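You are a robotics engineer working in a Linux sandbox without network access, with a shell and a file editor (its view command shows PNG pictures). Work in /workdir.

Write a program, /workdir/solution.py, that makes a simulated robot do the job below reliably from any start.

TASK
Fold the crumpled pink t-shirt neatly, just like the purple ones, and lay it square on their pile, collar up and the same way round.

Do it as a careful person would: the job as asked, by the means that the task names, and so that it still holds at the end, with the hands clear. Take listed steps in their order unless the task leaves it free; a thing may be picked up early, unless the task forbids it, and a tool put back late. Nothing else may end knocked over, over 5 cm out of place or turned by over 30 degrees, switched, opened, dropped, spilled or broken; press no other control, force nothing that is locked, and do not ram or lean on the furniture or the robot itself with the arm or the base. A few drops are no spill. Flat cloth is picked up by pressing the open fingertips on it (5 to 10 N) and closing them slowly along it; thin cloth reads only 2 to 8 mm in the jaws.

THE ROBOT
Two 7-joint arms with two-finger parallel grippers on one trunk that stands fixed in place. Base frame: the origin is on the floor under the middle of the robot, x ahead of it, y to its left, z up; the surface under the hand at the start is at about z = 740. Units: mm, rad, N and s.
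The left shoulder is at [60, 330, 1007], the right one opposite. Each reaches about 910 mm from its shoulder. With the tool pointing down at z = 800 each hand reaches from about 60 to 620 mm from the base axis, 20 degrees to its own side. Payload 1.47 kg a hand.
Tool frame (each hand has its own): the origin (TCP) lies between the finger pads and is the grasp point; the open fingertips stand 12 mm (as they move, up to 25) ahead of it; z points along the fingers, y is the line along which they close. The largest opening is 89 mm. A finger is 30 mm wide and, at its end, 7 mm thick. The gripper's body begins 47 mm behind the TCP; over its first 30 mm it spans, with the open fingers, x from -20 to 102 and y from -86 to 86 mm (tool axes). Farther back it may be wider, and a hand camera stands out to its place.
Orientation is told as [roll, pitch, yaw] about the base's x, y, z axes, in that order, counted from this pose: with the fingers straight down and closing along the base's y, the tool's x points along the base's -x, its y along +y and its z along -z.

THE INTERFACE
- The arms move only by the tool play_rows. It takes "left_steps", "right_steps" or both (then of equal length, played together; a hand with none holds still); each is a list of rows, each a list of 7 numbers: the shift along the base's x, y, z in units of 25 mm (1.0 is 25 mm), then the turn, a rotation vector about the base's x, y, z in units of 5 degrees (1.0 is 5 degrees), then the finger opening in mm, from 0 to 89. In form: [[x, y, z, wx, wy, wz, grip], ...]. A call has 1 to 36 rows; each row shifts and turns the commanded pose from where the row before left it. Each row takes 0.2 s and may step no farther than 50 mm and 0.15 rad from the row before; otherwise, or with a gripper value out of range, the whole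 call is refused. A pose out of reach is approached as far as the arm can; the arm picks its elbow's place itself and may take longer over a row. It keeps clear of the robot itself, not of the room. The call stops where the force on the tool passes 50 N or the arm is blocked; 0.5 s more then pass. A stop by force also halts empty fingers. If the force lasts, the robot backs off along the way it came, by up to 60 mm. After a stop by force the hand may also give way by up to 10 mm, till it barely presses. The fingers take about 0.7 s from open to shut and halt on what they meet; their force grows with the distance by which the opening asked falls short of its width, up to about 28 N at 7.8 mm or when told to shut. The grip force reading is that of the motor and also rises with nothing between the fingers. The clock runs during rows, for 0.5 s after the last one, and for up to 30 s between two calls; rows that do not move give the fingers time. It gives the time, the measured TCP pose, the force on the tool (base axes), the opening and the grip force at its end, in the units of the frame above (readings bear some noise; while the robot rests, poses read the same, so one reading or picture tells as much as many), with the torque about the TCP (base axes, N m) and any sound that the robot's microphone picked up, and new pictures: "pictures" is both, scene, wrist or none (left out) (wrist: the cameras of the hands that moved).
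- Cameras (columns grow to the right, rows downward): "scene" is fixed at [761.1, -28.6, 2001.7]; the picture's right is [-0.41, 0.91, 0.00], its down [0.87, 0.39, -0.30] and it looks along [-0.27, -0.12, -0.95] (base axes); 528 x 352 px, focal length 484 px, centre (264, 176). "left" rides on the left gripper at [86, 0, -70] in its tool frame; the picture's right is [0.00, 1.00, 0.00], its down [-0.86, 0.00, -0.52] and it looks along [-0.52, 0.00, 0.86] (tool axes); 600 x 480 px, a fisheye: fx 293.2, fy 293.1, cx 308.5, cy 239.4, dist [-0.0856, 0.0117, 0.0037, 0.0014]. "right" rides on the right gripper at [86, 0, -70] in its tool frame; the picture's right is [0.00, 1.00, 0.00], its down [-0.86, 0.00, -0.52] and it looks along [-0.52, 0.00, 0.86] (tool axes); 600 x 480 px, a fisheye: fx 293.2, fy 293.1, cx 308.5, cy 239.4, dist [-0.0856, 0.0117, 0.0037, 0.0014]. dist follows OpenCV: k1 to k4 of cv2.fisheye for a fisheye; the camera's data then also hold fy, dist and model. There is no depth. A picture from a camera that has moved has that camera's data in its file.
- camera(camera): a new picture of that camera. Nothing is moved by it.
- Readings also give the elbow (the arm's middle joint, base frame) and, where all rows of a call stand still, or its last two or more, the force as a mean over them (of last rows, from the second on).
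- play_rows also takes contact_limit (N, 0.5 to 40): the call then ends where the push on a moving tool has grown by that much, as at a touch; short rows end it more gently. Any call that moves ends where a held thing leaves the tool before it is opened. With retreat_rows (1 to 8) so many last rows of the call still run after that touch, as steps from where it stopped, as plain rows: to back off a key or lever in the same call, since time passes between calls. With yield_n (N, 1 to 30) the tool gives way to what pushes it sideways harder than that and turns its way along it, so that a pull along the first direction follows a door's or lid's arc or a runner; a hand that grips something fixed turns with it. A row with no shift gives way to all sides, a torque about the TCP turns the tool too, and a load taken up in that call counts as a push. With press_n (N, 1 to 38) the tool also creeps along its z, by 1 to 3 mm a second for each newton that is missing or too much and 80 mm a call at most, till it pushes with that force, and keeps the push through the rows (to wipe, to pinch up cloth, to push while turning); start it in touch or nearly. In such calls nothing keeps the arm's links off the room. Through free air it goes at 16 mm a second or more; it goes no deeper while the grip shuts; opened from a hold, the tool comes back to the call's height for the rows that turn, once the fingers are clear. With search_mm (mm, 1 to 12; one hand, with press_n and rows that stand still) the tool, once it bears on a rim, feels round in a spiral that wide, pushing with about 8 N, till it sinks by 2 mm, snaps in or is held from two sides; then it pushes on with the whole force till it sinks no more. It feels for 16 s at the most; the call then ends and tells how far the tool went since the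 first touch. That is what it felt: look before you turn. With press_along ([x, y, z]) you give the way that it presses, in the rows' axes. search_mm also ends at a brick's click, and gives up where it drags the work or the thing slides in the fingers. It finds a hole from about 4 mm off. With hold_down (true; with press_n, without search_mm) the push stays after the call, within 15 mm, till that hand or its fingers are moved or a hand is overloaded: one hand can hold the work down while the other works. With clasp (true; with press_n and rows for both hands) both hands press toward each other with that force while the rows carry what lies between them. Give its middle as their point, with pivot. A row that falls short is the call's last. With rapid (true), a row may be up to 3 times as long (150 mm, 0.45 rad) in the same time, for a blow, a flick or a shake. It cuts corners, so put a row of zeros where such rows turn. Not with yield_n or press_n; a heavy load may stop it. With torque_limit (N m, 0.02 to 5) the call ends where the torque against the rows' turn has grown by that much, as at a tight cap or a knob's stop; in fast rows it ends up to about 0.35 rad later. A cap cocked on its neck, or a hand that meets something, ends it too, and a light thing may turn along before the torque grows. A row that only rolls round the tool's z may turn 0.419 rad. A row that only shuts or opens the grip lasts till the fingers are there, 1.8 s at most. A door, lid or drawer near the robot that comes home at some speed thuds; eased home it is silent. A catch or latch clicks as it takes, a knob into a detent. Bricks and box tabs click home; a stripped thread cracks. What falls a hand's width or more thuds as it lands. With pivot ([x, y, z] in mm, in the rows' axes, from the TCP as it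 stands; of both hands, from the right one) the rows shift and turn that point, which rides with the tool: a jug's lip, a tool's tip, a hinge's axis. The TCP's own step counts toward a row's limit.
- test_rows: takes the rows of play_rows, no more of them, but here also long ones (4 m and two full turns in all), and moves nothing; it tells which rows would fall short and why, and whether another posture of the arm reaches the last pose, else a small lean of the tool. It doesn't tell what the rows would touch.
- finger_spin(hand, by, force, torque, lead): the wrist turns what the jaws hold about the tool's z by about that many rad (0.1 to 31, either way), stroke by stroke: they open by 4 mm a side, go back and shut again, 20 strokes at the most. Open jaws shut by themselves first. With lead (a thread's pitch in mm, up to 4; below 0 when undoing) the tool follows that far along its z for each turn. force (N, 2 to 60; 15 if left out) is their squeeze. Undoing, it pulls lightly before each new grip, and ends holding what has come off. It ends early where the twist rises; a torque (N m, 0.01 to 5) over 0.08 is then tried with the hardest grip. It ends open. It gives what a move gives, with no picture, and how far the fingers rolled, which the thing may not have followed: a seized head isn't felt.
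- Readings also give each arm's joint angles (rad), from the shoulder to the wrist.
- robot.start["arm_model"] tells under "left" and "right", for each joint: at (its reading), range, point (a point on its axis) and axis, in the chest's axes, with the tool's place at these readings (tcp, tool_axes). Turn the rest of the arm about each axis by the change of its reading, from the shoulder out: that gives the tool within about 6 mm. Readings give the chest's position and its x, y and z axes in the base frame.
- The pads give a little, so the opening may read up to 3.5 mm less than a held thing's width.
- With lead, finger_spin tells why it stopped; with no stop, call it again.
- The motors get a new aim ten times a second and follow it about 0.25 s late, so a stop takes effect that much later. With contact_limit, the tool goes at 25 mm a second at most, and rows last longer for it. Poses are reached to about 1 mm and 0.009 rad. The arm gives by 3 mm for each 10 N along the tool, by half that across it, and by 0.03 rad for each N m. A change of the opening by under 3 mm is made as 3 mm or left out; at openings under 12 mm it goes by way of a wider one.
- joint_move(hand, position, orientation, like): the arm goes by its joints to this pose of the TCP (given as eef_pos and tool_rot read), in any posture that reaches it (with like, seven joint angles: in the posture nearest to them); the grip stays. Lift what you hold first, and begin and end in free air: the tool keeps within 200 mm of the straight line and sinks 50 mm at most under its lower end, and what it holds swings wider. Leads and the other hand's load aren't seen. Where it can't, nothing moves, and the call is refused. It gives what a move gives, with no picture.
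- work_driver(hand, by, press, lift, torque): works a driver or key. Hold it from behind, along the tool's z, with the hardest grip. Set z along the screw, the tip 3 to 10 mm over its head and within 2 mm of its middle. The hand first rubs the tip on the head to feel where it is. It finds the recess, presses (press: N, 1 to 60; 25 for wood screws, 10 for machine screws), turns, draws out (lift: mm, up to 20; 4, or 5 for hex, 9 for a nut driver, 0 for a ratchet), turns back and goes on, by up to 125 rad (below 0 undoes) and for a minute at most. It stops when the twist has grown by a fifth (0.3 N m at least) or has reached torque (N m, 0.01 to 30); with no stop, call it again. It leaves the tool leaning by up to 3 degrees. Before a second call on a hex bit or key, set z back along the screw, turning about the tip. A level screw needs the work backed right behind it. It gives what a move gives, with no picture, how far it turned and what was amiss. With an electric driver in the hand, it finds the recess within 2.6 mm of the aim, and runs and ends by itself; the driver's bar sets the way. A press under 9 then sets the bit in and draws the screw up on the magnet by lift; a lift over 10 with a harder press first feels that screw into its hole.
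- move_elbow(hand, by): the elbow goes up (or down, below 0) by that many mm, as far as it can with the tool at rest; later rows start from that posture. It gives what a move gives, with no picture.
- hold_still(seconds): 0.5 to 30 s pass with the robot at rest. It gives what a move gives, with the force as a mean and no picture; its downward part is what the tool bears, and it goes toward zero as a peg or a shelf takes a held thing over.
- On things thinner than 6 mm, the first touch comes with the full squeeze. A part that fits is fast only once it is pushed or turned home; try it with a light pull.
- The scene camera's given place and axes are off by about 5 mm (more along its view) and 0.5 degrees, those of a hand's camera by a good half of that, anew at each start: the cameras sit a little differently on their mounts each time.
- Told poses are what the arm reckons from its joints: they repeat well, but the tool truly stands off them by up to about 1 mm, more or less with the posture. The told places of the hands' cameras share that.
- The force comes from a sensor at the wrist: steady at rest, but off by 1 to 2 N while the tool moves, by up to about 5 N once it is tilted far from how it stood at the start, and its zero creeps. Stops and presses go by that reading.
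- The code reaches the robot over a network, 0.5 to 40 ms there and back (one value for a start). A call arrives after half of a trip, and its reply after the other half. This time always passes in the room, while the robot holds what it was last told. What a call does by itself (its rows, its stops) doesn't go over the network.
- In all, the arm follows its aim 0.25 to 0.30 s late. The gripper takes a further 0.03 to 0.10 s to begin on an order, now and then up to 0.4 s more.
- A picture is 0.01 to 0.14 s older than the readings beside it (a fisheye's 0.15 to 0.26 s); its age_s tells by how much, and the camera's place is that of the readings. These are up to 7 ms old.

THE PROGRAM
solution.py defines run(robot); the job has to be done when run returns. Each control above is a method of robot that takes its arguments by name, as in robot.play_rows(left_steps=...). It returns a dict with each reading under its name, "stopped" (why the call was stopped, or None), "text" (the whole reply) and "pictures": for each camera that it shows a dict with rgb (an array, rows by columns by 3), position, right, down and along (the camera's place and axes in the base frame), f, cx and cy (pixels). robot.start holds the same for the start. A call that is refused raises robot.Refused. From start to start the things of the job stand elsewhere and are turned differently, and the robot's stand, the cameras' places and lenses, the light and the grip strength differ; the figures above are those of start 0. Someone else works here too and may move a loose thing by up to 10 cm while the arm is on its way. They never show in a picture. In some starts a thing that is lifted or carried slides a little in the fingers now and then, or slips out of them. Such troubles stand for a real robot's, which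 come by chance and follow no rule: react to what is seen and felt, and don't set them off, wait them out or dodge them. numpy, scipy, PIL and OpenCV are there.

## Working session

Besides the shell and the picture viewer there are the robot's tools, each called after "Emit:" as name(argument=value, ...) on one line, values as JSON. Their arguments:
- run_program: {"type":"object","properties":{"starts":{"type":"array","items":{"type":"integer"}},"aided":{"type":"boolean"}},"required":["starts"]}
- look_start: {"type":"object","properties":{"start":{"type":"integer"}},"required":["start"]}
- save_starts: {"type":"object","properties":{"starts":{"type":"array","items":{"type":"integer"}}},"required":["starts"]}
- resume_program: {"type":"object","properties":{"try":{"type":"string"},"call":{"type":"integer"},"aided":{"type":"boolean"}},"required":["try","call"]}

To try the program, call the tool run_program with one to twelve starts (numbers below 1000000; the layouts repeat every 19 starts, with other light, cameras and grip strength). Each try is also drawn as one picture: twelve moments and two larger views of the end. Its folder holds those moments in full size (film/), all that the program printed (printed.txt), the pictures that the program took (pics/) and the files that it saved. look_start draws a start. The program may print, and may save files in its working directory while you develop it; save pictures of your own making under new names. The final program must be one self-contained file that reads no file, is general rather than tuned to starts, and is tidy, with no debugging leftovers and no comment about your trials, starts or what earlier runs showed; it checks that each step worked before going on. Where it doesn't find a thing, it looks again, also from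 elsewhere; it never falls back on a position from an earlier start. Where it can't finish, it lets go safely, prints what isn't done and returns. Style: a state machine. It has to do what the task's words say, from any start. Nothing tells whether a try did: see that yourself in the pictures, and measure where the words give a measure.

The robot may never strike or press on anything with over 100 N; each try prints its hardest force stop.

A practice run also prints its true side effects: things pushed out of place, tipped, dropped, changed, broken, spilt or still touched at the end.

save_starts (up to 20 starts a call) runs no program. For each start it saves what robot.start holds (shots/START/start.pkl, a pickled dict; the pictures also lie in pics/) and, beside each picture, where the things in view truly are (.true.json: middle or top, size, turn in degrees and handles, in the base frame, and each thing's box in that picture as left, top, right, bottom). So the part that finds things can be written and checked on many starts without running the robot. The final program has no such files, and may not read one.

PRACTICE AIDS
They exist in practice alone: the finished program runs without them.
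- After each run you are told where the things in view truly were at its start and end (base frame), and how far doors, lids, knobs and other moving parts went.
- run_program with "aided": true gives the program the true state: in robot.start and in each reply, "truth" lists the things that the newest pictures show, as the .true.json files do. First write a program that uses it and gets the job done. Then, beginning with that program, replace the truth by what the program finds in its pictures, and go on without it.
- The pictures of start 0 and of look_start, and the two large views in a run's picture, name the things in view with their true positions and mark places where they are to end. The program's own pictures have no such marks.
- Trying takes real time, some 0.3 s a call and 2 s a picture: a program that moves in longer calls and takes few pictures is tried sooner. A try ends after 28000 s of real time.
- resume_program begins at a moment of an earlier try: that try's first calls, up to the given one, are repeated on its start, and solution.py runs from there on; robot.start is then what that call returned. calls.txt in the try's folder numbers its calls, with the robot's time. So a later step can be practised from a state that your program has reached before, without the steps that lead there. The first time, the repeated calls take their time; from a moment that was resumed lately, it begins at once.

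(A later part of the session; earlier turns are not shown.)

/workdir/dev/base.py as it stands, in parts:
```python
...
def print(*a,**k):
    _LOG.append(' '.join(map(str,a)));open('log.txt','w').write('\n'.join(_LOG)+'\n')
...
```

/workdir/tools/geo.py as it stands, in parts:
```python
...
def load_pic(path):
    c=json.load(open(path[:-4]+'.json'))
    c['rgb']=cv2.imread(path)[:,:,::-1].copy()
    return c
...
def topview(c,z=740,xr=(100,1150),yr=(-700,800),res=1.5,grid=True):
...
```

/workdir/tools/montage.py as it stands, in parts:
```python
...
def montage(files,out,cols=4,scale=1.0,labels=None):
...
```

View /workdir/runs/005_start2/film.png

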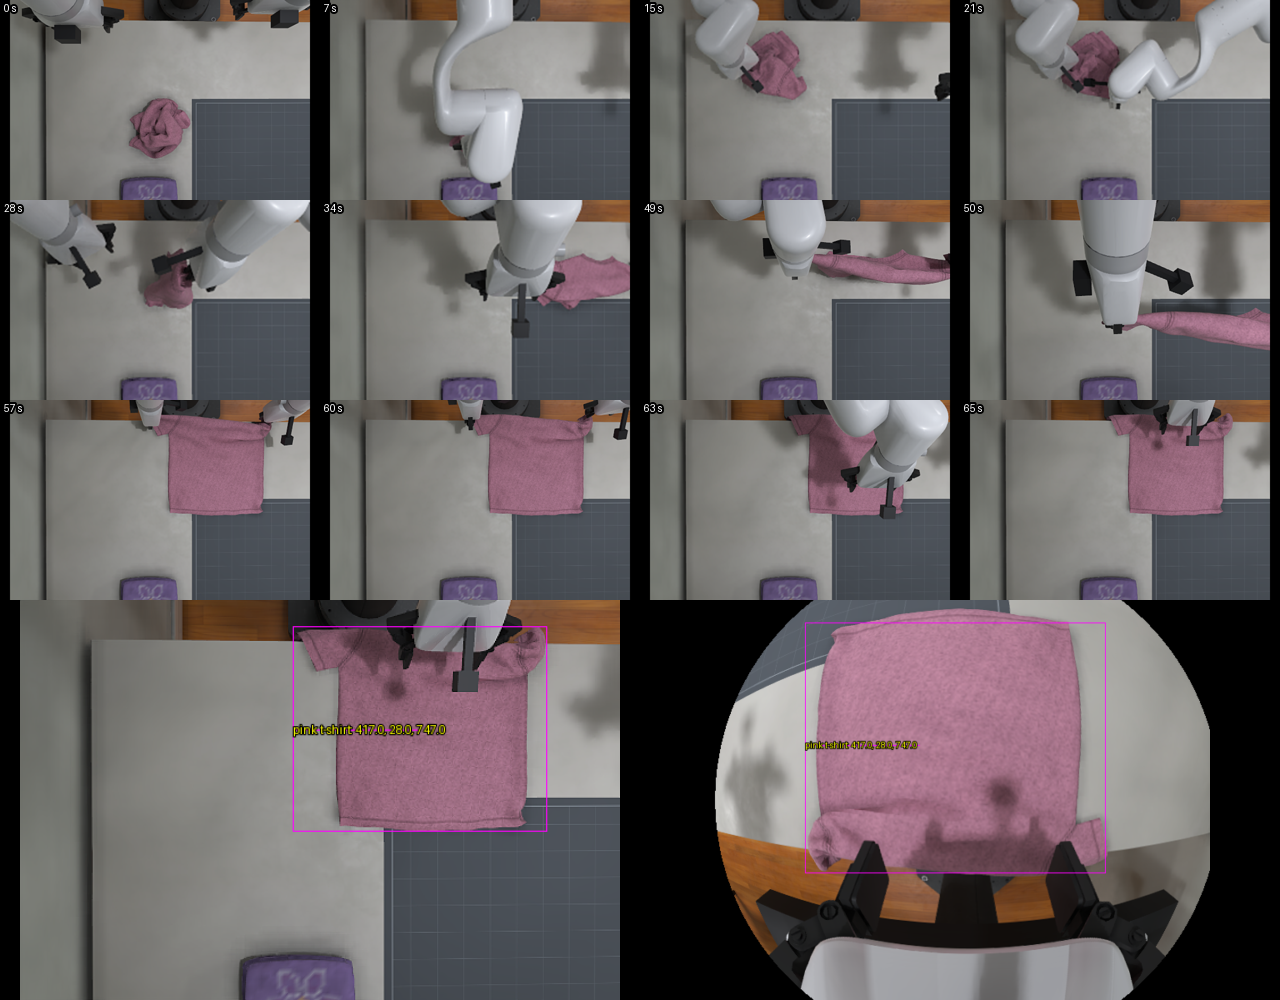

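```bash
cd /workdir && cat tools/kin.py | head -40; python3 - <<'EOF'
import pickle,json,numpy as np,glob
for s in range(19):
    d=pickle.load(open(f'shots/{s}/start.pkl','rb'))
    th={}
    for f in glob.glob(f'shots/{s}/pics/*.true.json'):
        for t in json.load(open(f))['things']:
            if 'pink' in t['name']: th['heap']=t['centre'][:2]
            elif 'purple' in t['name'] and t['centre'][2]>785: th['pile']=t['centre'][:2]+[t['yaw']]
    print(s,np.round(d['left_eef_pos']).astype(int),np.round(d['right_eef_pos']).astype(int),np.round(d['right_joint angles'],1),np.round(d['left_joint angles'],1)[[0,2,4,6]],th)
EOF
python3 - <<'EOF'
import sys; sys.path.insert(0,'/workdir/tools')
from geo import *; from montage import montage
ims=[topview(load_pic(f'/workdir/runs/012_start2/pics/069_{h}.png'),z=745,xr=(320,810),yr=(-270,270),res=0.6) for h in ('left','right')]
montage(ims,'/workdir/view/m.png',2,1,['l','r'])
EOF
```

```text
import numpy as np, pickle
from scipy.spatial.transform import Rotation as Rot
R0=np.diag([-1.,1,-1])
def rpy(r=0,p=0,y=0):
    return Rot.from_euler('xyz',[r,p,y],degrees=True).as_matrix()@R0
def aim(z,y):
    z=np.array(z,float);z/=np.linalg.norm(z);y=np.array(y,float);y-=z*(y@z);y/=np.linalg.norm(y)
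    return np.stack([np.cross(y,z),y,z],1)
def rod(a,t):
    K=np.array([[0,-a[2],a[1]],[a[2],0,-a[0]],[-a[1],a[0],0]]);return np.eye(3)+np.sin(t)*K+(1-np.cos(t))*K@K
class Kin:
    def __init__(s,start,h):
        m=start['arm_model'][h];c=np.array(start['chest position'])
        s.at=np.array(m['at']);s.lim=np.array(m['range']);s.P=np.array(m['point'])+c;s.A=np.array(m['axis']);s.A/=np.linalg.norm(s.A,axis=1)[:,None]
        s.tcp=np.array(m['tcp'])+c;s.R=np.array(m['tool_axes']).T
    def fk(s,q):
        R=np.eye(3);t=np.zeros(3);P=[];A=[]
        for i in range(7):
            P.append(R@s.P[i]+t);A.append(R@s.A[i])
            Q=rod(s.A[i],q[i]-s.at[i]);t=t+R@(s.P[i]-Q@s.P[i]);R=R@Q
        return R@s.tcp+t,R@s.R,np.array(P),np.array(A)
    def ik(s,p,R,q,it=60,free7=False):
        q=np.array(q,float)
        for k in range(it):
            pp,RR,P,A=s.fk(q)
            e=np.r_[(p-pp)/300,Rot.from_matrix(R@RR.T).as_rotvec()]
            if np.linalg.norm(e)<1e-3:break
            J=np.vstack([np.cross(A,pp-P).T/300,A.T])
            dq=J.T@np.linalg.solve(J@J.T+0.002*np.eye(6),e)
            dq*=min(1,0.3/np.abs(dq).max())
            q7=q[6]+dq[6];q=np.clip(q+dq,s.lim[:,0],s.lim[:,1])
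            if free7:q[6]=q7
        return q,np.linalg.norm(e[:3])*300,np.linalg.norm(e[3:])
0 [ 450  106 1003] [ 362 -289 1099] [-1.  -0.8  0.7  2.2  0.5  1.7  2.7] [ 0.5  0.   0.  -2.6] {'heap': [659.0, -185.0]}
1 [ 382   84 1084] [ 422 -378 1048] [-1.1 -0.6  0.8  2.2  0.4  1.4  2.6] [ 0.7 -0.1 -0.  -2.5] {'heap': [657.0, -220.0]}
2 [ 389   39 1077] [ 426 -328 1105] [-1.  -0.6  0.7  2.   0.4  1.6  2.8] [ 0.6  0.1  0.  -2.4] {'heap': [669.0, -165.0]}
3 [ 521  -27 1004] [ 385 -430 1005] [-1.3 -0.7  0.8  2.4  0.5  1.4  2.4] [ 0.4  0.3 -0.1 -2.4] {'heap': [554.0, -276.0], 'pile': [841.0, -193.0, -90.0]}
4 [ 462   32 1009] [ 363 -383 1101] [-1.1 -0.7  0.6  2.2  0.4  1.6  2.5] [ 0.4  0.2 -0.  -2.5] {'heap': [613.0, -184.0]}
5 [ 496   16 1033] [ 405 -348 1033] [-1.1 -0.7  0.8  2.3  0.5  1.4  2.6] [ 0.3  0.4 -0.1 -2.5] {'heap': [601.0, -268.0]}
6 [ 462   26 1080] [ 459 -354 1057] [-1.  -0.4  0.8  2.1  0.3  1.4  2.8] [ 0.4  0.3 -0.  -2.5] {'heap': [611.0, -100.0]}
7 [ 390   31 1082] [ 376 -270 1070] [-1.  -0.8  0.7  2.2  0.5  1.6  2.8] [ 0.6  0.1  0.  -2.4] {'heap': [630.0, -103.0]}
8 [ 388   58 1052] [ 370 -278 1078] [-0.9 -0.8  0.7  2.2  0.5  1.6  2.7] [ 0.6  0.1  0.  -2.5] {'heap': [608.0, -111.0]}
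9 [ 391   29 1096] [ 416 -432 1082] [-1.3 -0.5  0.7  2.1  0.4  1.5  2.5] [ 0.7 -0.   0.  -2.4] {'heap': [639.0, -161.0]}
10 [ 456   82 1015] [ 423 -323 1032] [-0.9 -0.6  0.7  2.2  0.4  1.4  2.8] [ 0.5  0.1  0.  -2.6] {'heap': [646.0, -165.0]}
11 [ 384   76 1104] [ 383 -259 1063] [-1.  -0.9  0.8  2.2  0.6  1.6  2.7] [ 0.8 -0.1 -0.  -2.4] {'heap': [618.0, -203.0]}
12 [ 456   78 1029] [ 442 -371 1068] [-1.1 -0.5  0.8  2.1  0.3  1.4  2.7] [ 0.5  0.1  0.  -2.6] {'heap': [649.0, -162.0]}
13 [ 463    5 1032] [ 368 -326 1110] [-1.  -0.8  0.6  2.1  0.4  1.7  2.7] [ 0.5  0.2 -0.  -2.4] {'heap': [593.0, -144.0]}
14 [ 390   33 1098] [ 439 -467 1065] [-1.1 -0.3  0.6  2.   0.2  1.4  2.6] [ 0.6  0.2  0.  -2.4] {'heap': [671.0, -324.0]}
15 [ 463    8 1033] [ 359 -445 1112] [-1.1 -0.6  0.5  2.1  0.3  1.6  2.5] [ 0.5  0.2 -0.  -2.4] {'heap': [568.0, -331.0]}
16 [ 462  -12 1060] [ 405 -459 1097] [-1.3 -0.5  0.7  2.   0.3  1.5  2.5] [ 0.4  0.3 -0.1 -2.4] {'heap': [574.0, -363.0]}
17 [ 384   75 1078] [ 407 -328 1035] [-0.9 -0.6  0.7  2.3  0.4  1.4  2.8] [ 0.8 -0.1 -0.  -2.4] {'heap': [683.0, -121.0]}
18 [ 463   10 1097] [ 388 -483 1082] [-1.2 -0.5  0.6  2.1  0.2  1.5  2.5] [ 0.5  0.2 -0.  -2.4] {'heap': [623.0, -333.0]}
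```

View /workdir/view/m.png

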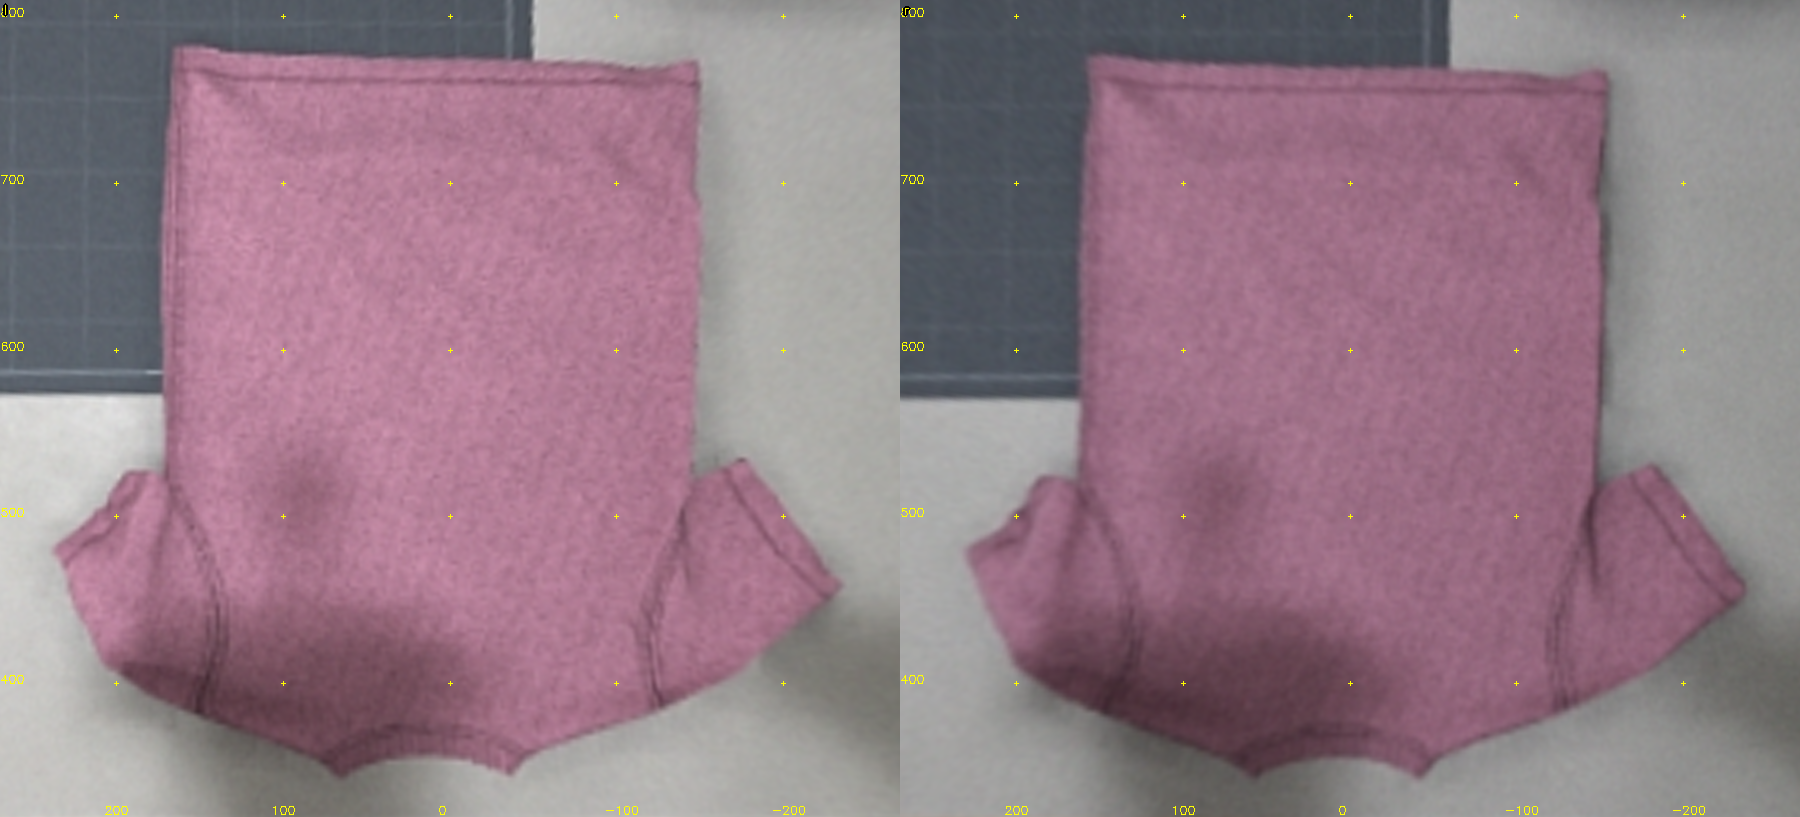

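```bash
cd /workdir; ls; ls dev tools; cat dev/base.py
```

```text
dev
pics
runs
shots
solution.py
start0
tools
view
dev:
base.py
e1.py
e10.py
e11.py
e12.py
e13.py
e14.py
e15.py
e16.py
e2.py
e3.py
e4.py
e5.py
e6.py
e7.py
e8.py
e9.py

tools:
fitik.py
geo.py
kin.py
last.py
montage.py
tv.py
import numpy as np, cv2, time, pickle
from scipy.spatial.transform import Rotation as Rot
_LOG=[]
def print(*a,**k):
    _LOG.append(' '.join(map(str,a)));open('log.txt','w').write('\n'.join(_LOG)+'\n')
R0=np.diag([-1.,1,-1])
HANDS=('left','right')
SHOULDER={'left':np.array([60.,330,1007]),'right':np.array([60.,-330,1007])}
TABLE=740.
def unit(v):
    v=np.asarray(v,float);return v/(np.linalg.norm(v)+1e-12)
def dirv(deg): return np.array([np.cos(np.radians(deg)),np.sin(np.radians(deg))])
def ang(v): return float(np.degrees(np.arctan2(v[1],v[0])))
def rot_of(s):
    return (Rot.from_rotvec([s[5],-s[4],0],degrees=True)*Rot.from_euler('z',s[3],degrees=True)).as_matrix()@R0
def az(h,p): return ang(np.asarray(p[:2])-SHOULDER[h][:2])
def P(h,p,yaw=None,tilt=0.,g=None,tdir=None,n=1):
    """state x y z yaw tx ty grip"""
    a=az(h,p)
    if yaw is None: yaw=180+a
    t=tilt*dirv(a if tdir is None else tdir)
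    return np.array([*p,yaw,*t,np.nan if g is None else g,n],float)
def yaw_for(h,p,close,pref=180):
    y=close-90;c=az(h,p)+pref
    return c+(y-c+90)%180-90
def project(c,P):
    P=np.asarray(P,float)-np.asarray(c['position'],float)
    x=P@np.asarray(c['right']);y=P@np.asarray(c['down']);z=P@np.asarray(c['along'])
    if c.get('model')=='fisheye':
        r=np.hypot(x,y)+1e-9;t=np.arctan2(r,z);k=c['dist']
        td=t*(1+k[0]*t**2+k[1]*t**4+k[2]*t**6+k[3]*t**8)
        return np.stack([c['cx']+c['f']*td*x/r,c['cy']+c['fy']*td*y/r],-1)
    z=np.maximum(z,1e-3)
    return np.stack([c['cx']+c['f']*x/z,c['cy']+c.get('fy',c['f'])*y/z],-1)
RES=2.;X1=1100.;Y1=700.
GY,GX=np.meshgrid(np.arange(Y1,-700,-RES),np.arange(X1,150,-RES))
def warp(c,im,z):
    uv=project(c,np.stack([GX,GY,np.full_like(GX,z)],-1)).astype(np.float32)
    return cv2.remap(im,uv[...,0],uv[...,1],cv2.INTER_LINEAR)
def chroma(c):
    im=cv2.GaussianBlur(c['rgb'].astype(np.float32),(0,0),0.8)+2
    a=np.log(im[...,0]/im[...,1]);b=np.log(im[...,2]/im[...,1]);v=im.mean(2)
    ok=(v>np.percentile(v,55))&(im.max(2)<250)&(abs(a)<0.2)&(b>-0.3)&(b<0.1)
    return a-np.median(a[ok]),b-np.median(b[ok]),v/np.median(v[ok])
def pink(c):
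    a,b,v=chroma(c)
    return ((a>0.19)&(b>0.03)&(b<a*0.9)&(v>0.13)).astype(np.float32)
def blob(c,z=746):
    m=(warp(c,pink(c),z)>0.5).astype(np.uint8)
    m=cv2.morphologyEx(m,cv2.MORPH_CLOSE,np.ones((3,3),np.uint8))
    m=cv2.morphologyEx(m,cv2.MORPH_OPEN,np.ones((3,3),np.uint8))
    n,l,st,_=cv2.connectedComponentsWithStats(m)
    return l==1+np.argmax(st[1:,4])
def pts(m): return np.c_[GX[m],GY[m]]
class Rig:
    def __init__(s,robot):
        s.robot=robot;s.r=robot.start;s.n=0
        s.grip={h:(0. if s.r[h+'_grip_width']<18 else s.r[h+'_grip_width']) for h in HANDS}
        s.yaw={h:az(h,s.pos(h))+180+np.degrees(s.r[h+'_joint angles'][6])*(1 if h=='left' else -1) for h in HANDS}
    def pos(s,h): return np.array(s.r[h+'_eef_pos'],float)
    def state(s,h):
        R=Rot.from_euler('xyz',s.r[h+'_tool_rot']).as_matrix();z=-R[:,2]
        t=np.degrees(np.arccos(np.clip(-z[2],-1,1)))*unit(z[:2])
        Y=Rot.from_rotvec([t[1],-t[0],0],degrees=True).as_matrix().T@R
        y=ang(Y[:,0]);y=s.yaw[h]+(y-s.yaw[h]+180)%360-180
        return np.array([*s.pos(h),y,*t,min(89.,s.grip[h]),1])
    def go(s,left=None,right=None,step=48.,pictures='none',still=0,**kw):
        ways={h:w for h,w in(('left',left),('right',right)) if w is not None}
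        turn=0.14
        if kw.get('rapid'): turn=0.40
        S={h:[s.state(h)] for h in ways}
        for i in range(max(map(len,ways.values()))):
            goal={}
            for h,w in ways.items():
                a=S[h][-1];b=w[i] if i<len(w) else None
                if b is None: b=np.r_[a[:7],1]
                goal[h]=np.where(np.isnan(b),a,b)
            k=1
            for h,b in goal.items():
                a=S[h][-1];d=b-a
                Rs=Rot.from_matrix([rot_of(a+d*u) for u in np.linspace(0,1,11)])
                k=max(k,b[7],np.linalg.norm(d[:3])/step,(Rs[1:]*Rs[:-1].inv()).magnitude().max()*10/turn)
            k=int(np.ceil(k))
            for h,b in goal.items():
                a=S[h][-1];S[h]+=[a+(b-a)*(j+1)/k for j in range(k)]
        rows={}
        for h in S:
            S[h]+=[S[h][-1]]*still
            rows[h]=[[*map(float,(b[:3]-a[:3])/25),*map(float,Rot.from_matrix(rot_of(b)@rot_of(a).T).as_rotvec(degrees=True)/5),float(np.clip(b[6],0,89))] for a,b in zip(S[h],S[h][1:])]
        n=len(rows[h])
        for i in range(0,n,36):
            t=time.time();t0=s.r['t']
            s.r=s.robot.play_rows(**{h+'_steps':rows[h][i:i+36] for h in rows},pictures=pictures if i+36>=n else 'none',**kw)
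            for h in rows: s.grip[h]=rows[h][i:i+36][-1][6];s.yaw[h]=S[h][min(n,i+36)][3]
            s.n+=1
            print(f"#{s.n} t={s.r['t']} rows={len(rows[h][i:i+36])} dt={s.r['t']-t0:.1f} real={time.time()-t:.0f}",s.r['stopped'] or '',*[f"{h[0].upper()} {np.round(s.state(h)[:6]).astype(int).tolist()} z{s.pos(h)[2]} F{s.r[h+'_contact_force']} w{s.r[h+'_grip_width']} e{np.round(s.r[h+'_elbow']).astype(int).tolist()}" for h in rows],flush=True)
            for l in s.r['text'].split('\n'):
                if not any(l.startswith(k) for k in('t:','left_','right_','chest','left joints','right joints','pictures','truth','hardest','stops so','stopped in')): print('    !',l[:250])
            if s.r['stopped']: break
        for t in s.r.get('truth') or []:
            if 'pink' in t['name'] and pictures!='none': print('    T',np.array(t['own_corners']).astype(int).tolist(),'neck',t['neck'],'open',t['lies_open'],'top',t['top_z'])
        return s.r
    def rel(s,h,d=(0,0,0),g=None,n=1):
        a=s.state(h);a[:3]+=d;a[7]=n;a[6]=np.nan if g is None else g
        return a
def G(g,n=1): return np.array([np.nan]*6+[g,n])
def XYZ(p,g=None,n=1): return np.array([*p,np.nan,np.nan,np.nan,np.nan if g is None else g,n],float)
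def truth(r): return [t for t in r['truth'] if 'pink' in t['name']][0]
def upright(g,h,p,yaw=180):
    s=1 if h=='left' else -1
    R=Rot.from_matrix(rot_of(P(h,p,yaw))@R0).as_euler('xyz')
    g.r=g.robot.joint_move(hand=h,position=[float(v) for v in p],orientation=[float(v) for v in R],like=[0.1,0.0,0.15,1.9,0,1.2,float(s*np.radians(yaw-180-az(h,p)))]);g.yaw[h]=yaw
    print('JM',h,g.r[h+'_joint angles'])
def need_tilt(h,p):
    r=np.linalg.norm(np.asarray(p[:2])-SHOULDER[h][:2])
    return float(np.interp(r,[690,750,805,840,860],[0,15,30,45,60]))
def PT(h,p,yaw,g=None,n=1): return P(h,p,yaw,need_tilt(h,p),g,n=n)
def pinch2(g,spec,op=36,F=6,z=772,pictures='none'):
    g.go(**{h:[PT(h,(*xy,840),yaw,op),PT(h,(*xy,z),yaw)] for h,(xy,yaw) in spec.items()})
    g.go(**{h:[G(op,2),g.rel(h,(0.2,0,0),0,3),g.rel(h,(0.3,0,0),0,1)] for h in spec},press_n=F,pictures=pictures)
def look(g,x=620,z=1100):
    g.go(left=[P('left',(x,150,z),180,20,89,tdir=0)],right=[P('right',(x,-150,z),180,20,89,tdir=0)],pictures='both',still=2)
    return g.r
def release(g,hands=HANDS,op=30,d=(0,0,0)):
    g.go(**{h:[g.rel(h,(0,0,1),op,2),g.rel(h,(0,0,2),op,1),g.rel(h,np.array(d)+(0,0,110),op,3)] for h in hands})
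ZS=[765,900,1030,1200,1300]
TILTS=[0,15,30,45,60,75]
REACH=np.array([[720,780,830,860,870,871],[710,770,830,870,890,891],[660,740,800,860,890,900],[550,640,720,790,850,880],[430,530,640,720,790,840]],float)-25
def need_tilt(h,p):
    r=np.linalg.norm(np.asarray(p[:2])-SHOULDER[h][:2])
    return float(np.interp(r,[np.interp(p[2],ZS,REACH[:,i]) for i in range(6)],TILTS))
def pinch2(g,spec,op=36,F=6,z=772,pictures='none'):
    g.go(**{h:[PT(h,(*xy,830),yaw,op),PT(h,(*xy,z),yaw)] for h,(xy,yaw) in spec.items()})
    g.go(**{h:[G(op,3),G(0)] for h in spec},press_n=F,pictures=pictures)
def release(g,hands=HANDS,op=30,d=(0,0,0)):
    g.go(**{h:[g.rel(h,(0,0,4),op,2),g.rel(h,(0,0,7),op,1),g.rel(h,np.array(d)+(0,0,110),op,3)] for h in hands})
def relay(g,end,ndir,L,extra=0):
    pl,pr=g.pos('left')[:2],g.pos('right')[:2];D=np.linalg.norm(pl-pr)+extra;a0=ang(pl-pr);m0=(pl+pr)/2
    n=dirv(ndir);a1=ang(np.array([-n[1],n[0]])*np.sign(n[0]));y0=dict(g.yaw);end=np.array(end,float)
    def at(m,z,a,k=1):
        return {h:PT(h,(*(m+s*D/2*dirv(a)),z),y0[h]+a-a0,n=k) for h,s in (('left',1),('right',-1))}
    top=end+n*(L+30);zt=TABLE+L+45
    W=[at(m0,800,a0)]+[at(m0+(top-m0)*u**2,800+(zt-800)*min(1,u*1.3),a0+(a1-a0)*u) for u in (0.25,0.5,0.75,1)]
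    g.go(**{h:[w[h] for w in W] for h in HANDS},pictures='both',still=2)
    W=[at(top+(end-top)*u,zt+(773-zt)*v,a1) for u,v in ((0.05,0.1),(0.3,0.35),(0.6,0.66),(0.9,0.95),(1,1))]
    g.go(**{h:[w[h] for w in W] for h in HANDS},step=40)
def fold(g,goals,k=0.75,lean=0,zend=778):
    W={h:[] for h in goals}
    for h,q in goals.items():
        p=g.pos(h);r=np.linalg.norm(q-p[:2])/2;u=unit(q-p[:2])
        for t in np.linspace(0,np.pi,10)[1:]:
            xy=p[:2]+u*r*(1-np.cos(t));z=p[2]+k*r*np.sin(t)+(zend-p[2])*t/np.pi
            W[h].append(PT(h,(*xy,z),g.yaw[h]))
    g.go(**W,pictures='wrist')
def stretch(g,T=1.5,step=14,nmax=6):
    for i in range(nmax):
        d=unit(g.pos('left')-g.pos('right'))
        t=(np.array(g.r['right_contact_force'])-np.array(g.r['left_contact_force']))@d/2
        print('  stretch D',round(np.linalg.norm(g.pos('left')-g.pos('right'))),'T',round(t,2))
        if t>T:break
        g.go(left=[g.rel('left',d*step/2)],right=[g.rel('right',-d*step/2)],still=2)
def relay(g,end,ndir,L,D0=None,T=1.5,relax=6):
    pl,pr=g.pos('left')[:2],g.pos('right')[:2];D=np.linalg.norm(pl-pr);a0=ang(pl-pr);m0=(pl+pr)/2
    n=dirv(ndir);a1=ang(np.array([-n[1],n[0]])*np.sign(n[0]));y0=dict(g.yaw);end=np.array(end,float)
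    def at(m,z,a,D):
        return {h:PT(h,(*(m+s*D/2*dirv(a)),z),y0[h]+a-a0) for h,s in (('left',1),('right',-1))}
    top=end+n*(L+15);zt=TABLE+L+45;mid=np.array([min(top[0],500),top[1]])
    D1=D0 or D
    W=[at(m0,800,a0,D)]+[at(m0+(mid-m0)*u,800+(zt-800)*u,a0+(a1-a0)*u,D+(D1-D)*u) for u in (0.5,1)]
    g.go(**{h:[w[h] for w in W] for h in HANDS},still=2)
    stretch(g,T);D=np.linalg.norm(g.pos('left')-g.pos('right'))
    W=[at(top,zt,a1,D)]+[at(top+(end-top)*u,zt+(772-zt)*v,a1,D-relax*v**4) for u,v in ((0.02,0.08),(0.3,0.35),(0.6,0.66),(0.9,0.95),(1,1))]
    g.go(**{h:[w[h] for w in W] for h in HANDS},step=40,pictures='both')
def look(g,x=650,z=1100):
    g.go(left=[P('left',(x,170,z),180,12,89,tdir=0)],right=[P('right',(x,-130,z),180,12,89,tdir=0)],pictures='both',still=2)
    return g.r
def geom(g):
    t=truth(look(g));oc=np.array(t['own_corners'],float)[:,:2];hem=oc[:2].mean(0)
    u=unit(np.array(t['neck'][:2])-hem);v=np.array([-u[1],u[0]]);v*=np.sign(v[1])
    H=oc[:2] if oc[0,1]>oc[1,1] else oc[1::-1];S=oc[2:] if oc[2,1]>oc[3,1] else oc[:1:-1]
    return hem,u,v,H,S,np.array(t['neck'][:2])
def pair(pa,pb,ca,cb,pl=200,pr=160):
    if pa[1]<pb[1]: pa,pb,ca,cb=pb,pa,cb,ca
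    return {'left':(pa,yaw_for('left',pa,ca,pl)),'right':(pb,yaw_for('right',pb,cb,pr))}
def PT(h,p,yaw,g=None,n=1,lean=(0,0),level=False):
    s=P(h,p,yaw,need_tilt(h,p),g,n=n);s[4:6]+=lean
    if level:
        d=dirv(yaw);c=unit(s[4:6])@d
        s[4:6]=d*np.linalg.norm(s[4:6])*np.sign(c)/max(abs(c),0.8)*(abs(c)>0.3)
    return s
def zoff(s):
    t=np.radians(np.hypot(s[4],s[5]));return 24*np.cos(t)+15*np.sin(t)-24
def pinch2(g,spec,op=36,F=6,z=772,pictures='none',lean={}):
    W={}
    for h,(xy,yaw) in spec.items():
        a=PT(h,(*xy,840),yaw,op,lean=lean.get(h,(0,0)),level=True);b=PT(h,(*xy,z),yaw,lean=lean.get(h,(0,0)),level=True);b[2]+=zoff(b);W[h]=[a,b]
    g.go(**W)
    g.go(**{h:[G(op,3),G(0)] for h in spec},press_n=F,press_along=[0,0,-1],pictures=pictures)
def look(g,x=490,z=1220,y=-10):
    g.go(left=[P('left',(x,y+140,z),180,12,89,tdir=0)],right=[P('right',(x,y-140,z),180,12,89,tdir=0)],pictures='both',still=2)
    return g.r
def geom(g):
    t=truth(look(g));oc=np.array(t['own_corners'],float)[:,:2];hem=oc[:2].mean(0)
    u=unit(np.array(t['neck'][:2])-hem);v=np.array([u[1],-u[0]])
    H=oc[:2] if (oc[0]-oc[1])@v>0 else oc[1::-1];S=oc[2:] if (oc[2]-oc[3])@v>0 else oc[:1:-1]
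    return hem,u,v,H,S,np.array(t['neck'][:2])
def fold(g,goals,k=0.75,lean={},zend=778,pictures='none'):
    W={h:[] for h in goals}
    for h,q in goals.items():
        p=g.pos(h);r=np.linalg.norm(q-p[:2])/2;u=unit(q-p[:2]);t0=g.state(h)[4:6]
        e=PT(h,(*q,zend),g.yaw[h],lean=lean.get(h,(0,0)));ze=zend+zoff(e)
        for t in np.linspace(0,np.pi,10)[1:]:
            xy=p[:2]+u*r*(1-np.cos(t));z=p[2]+k*r*np.sin(t)+(ze-p[2])*t/np.pi
            s=PT(h,(*xy,z),g.yaw[h]);s[4:6]=t0+(e[4:6]-t0)*t/np.pi
            W[h].append(s)
    g.go(**W,pictures=pictures)
def mask(g):
    p=g.r['pictures'];m=sum(warp(p[h],pink(p[h]),745) for h in HANDS)/2
    m=(cv2.GaussianBlur(m,(0,0),1.2)>0.5).astype(np.uint8)
    n,l,st,_=cv2.connectedComponentsWithStats(m);m=(l==1+np.argmax(st[1:,4])).astype(np.uint8)
    c=max(cv2.findContours(m,cv2.RETR_EXTERNAL,cv2.CHAIN_APPROX_NONE)[0],key=len)
    return cv2.drawContours(np.zeros_like(m),[c],-1,1,-1)>0
def rim(m,p,d):
    p=np.array(p,float)
    while m[int(round((X1-p[0])/RES)),int(round((Y1-p[1])/RES))]: p=p+d
    return p
def S(p,yaw,t=(0,0),g=None,n=1): return np.array([*p,yaw,*t,np.nan if g is None else g,n],float)
def pinch3(g,W,op=24,F=6,pictures='none',z=772):
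    """W: hand -> (xy,yaw,tilt)"""
    R={}
    for h,(xy,yaw,t) in W.items():
        b=S((*xy,z),yaw,t);b[2]+=zoff(b);a=b.copy();a[2]+=70;a[6]=op;R[h]=[a,b]
    g.go(**R)
    g.go(**{h:[G(op,3),G(0)] for h in W},press_n=F,press_along=[0,0,-1],pictures=pictures)
def carry(g,W,pictures='none',step=35):
    """W: hand -> list of (dx,dy,dz) from the present place"""
    g.go(**{h:[g.rel(h,d) for d in w] for h,w in W.items()},pictures=pictures,step=step)
Z=np.array([0,0,1.])
def tip(p,yaw,t,d,g=None,n=1):
    s=S(p,yaw,t*dirv(d),g,n);s[:3]-=25*rot_of(s)[:,2];return s
def pile(g):
    P=[t for t in g.r['truth'] if 'purple' in t['name']]
    print('   P',[(t['centre'],t['yaw']) for t in P])
    return np.array(P[0]['centre'][:2]) if P else None
```

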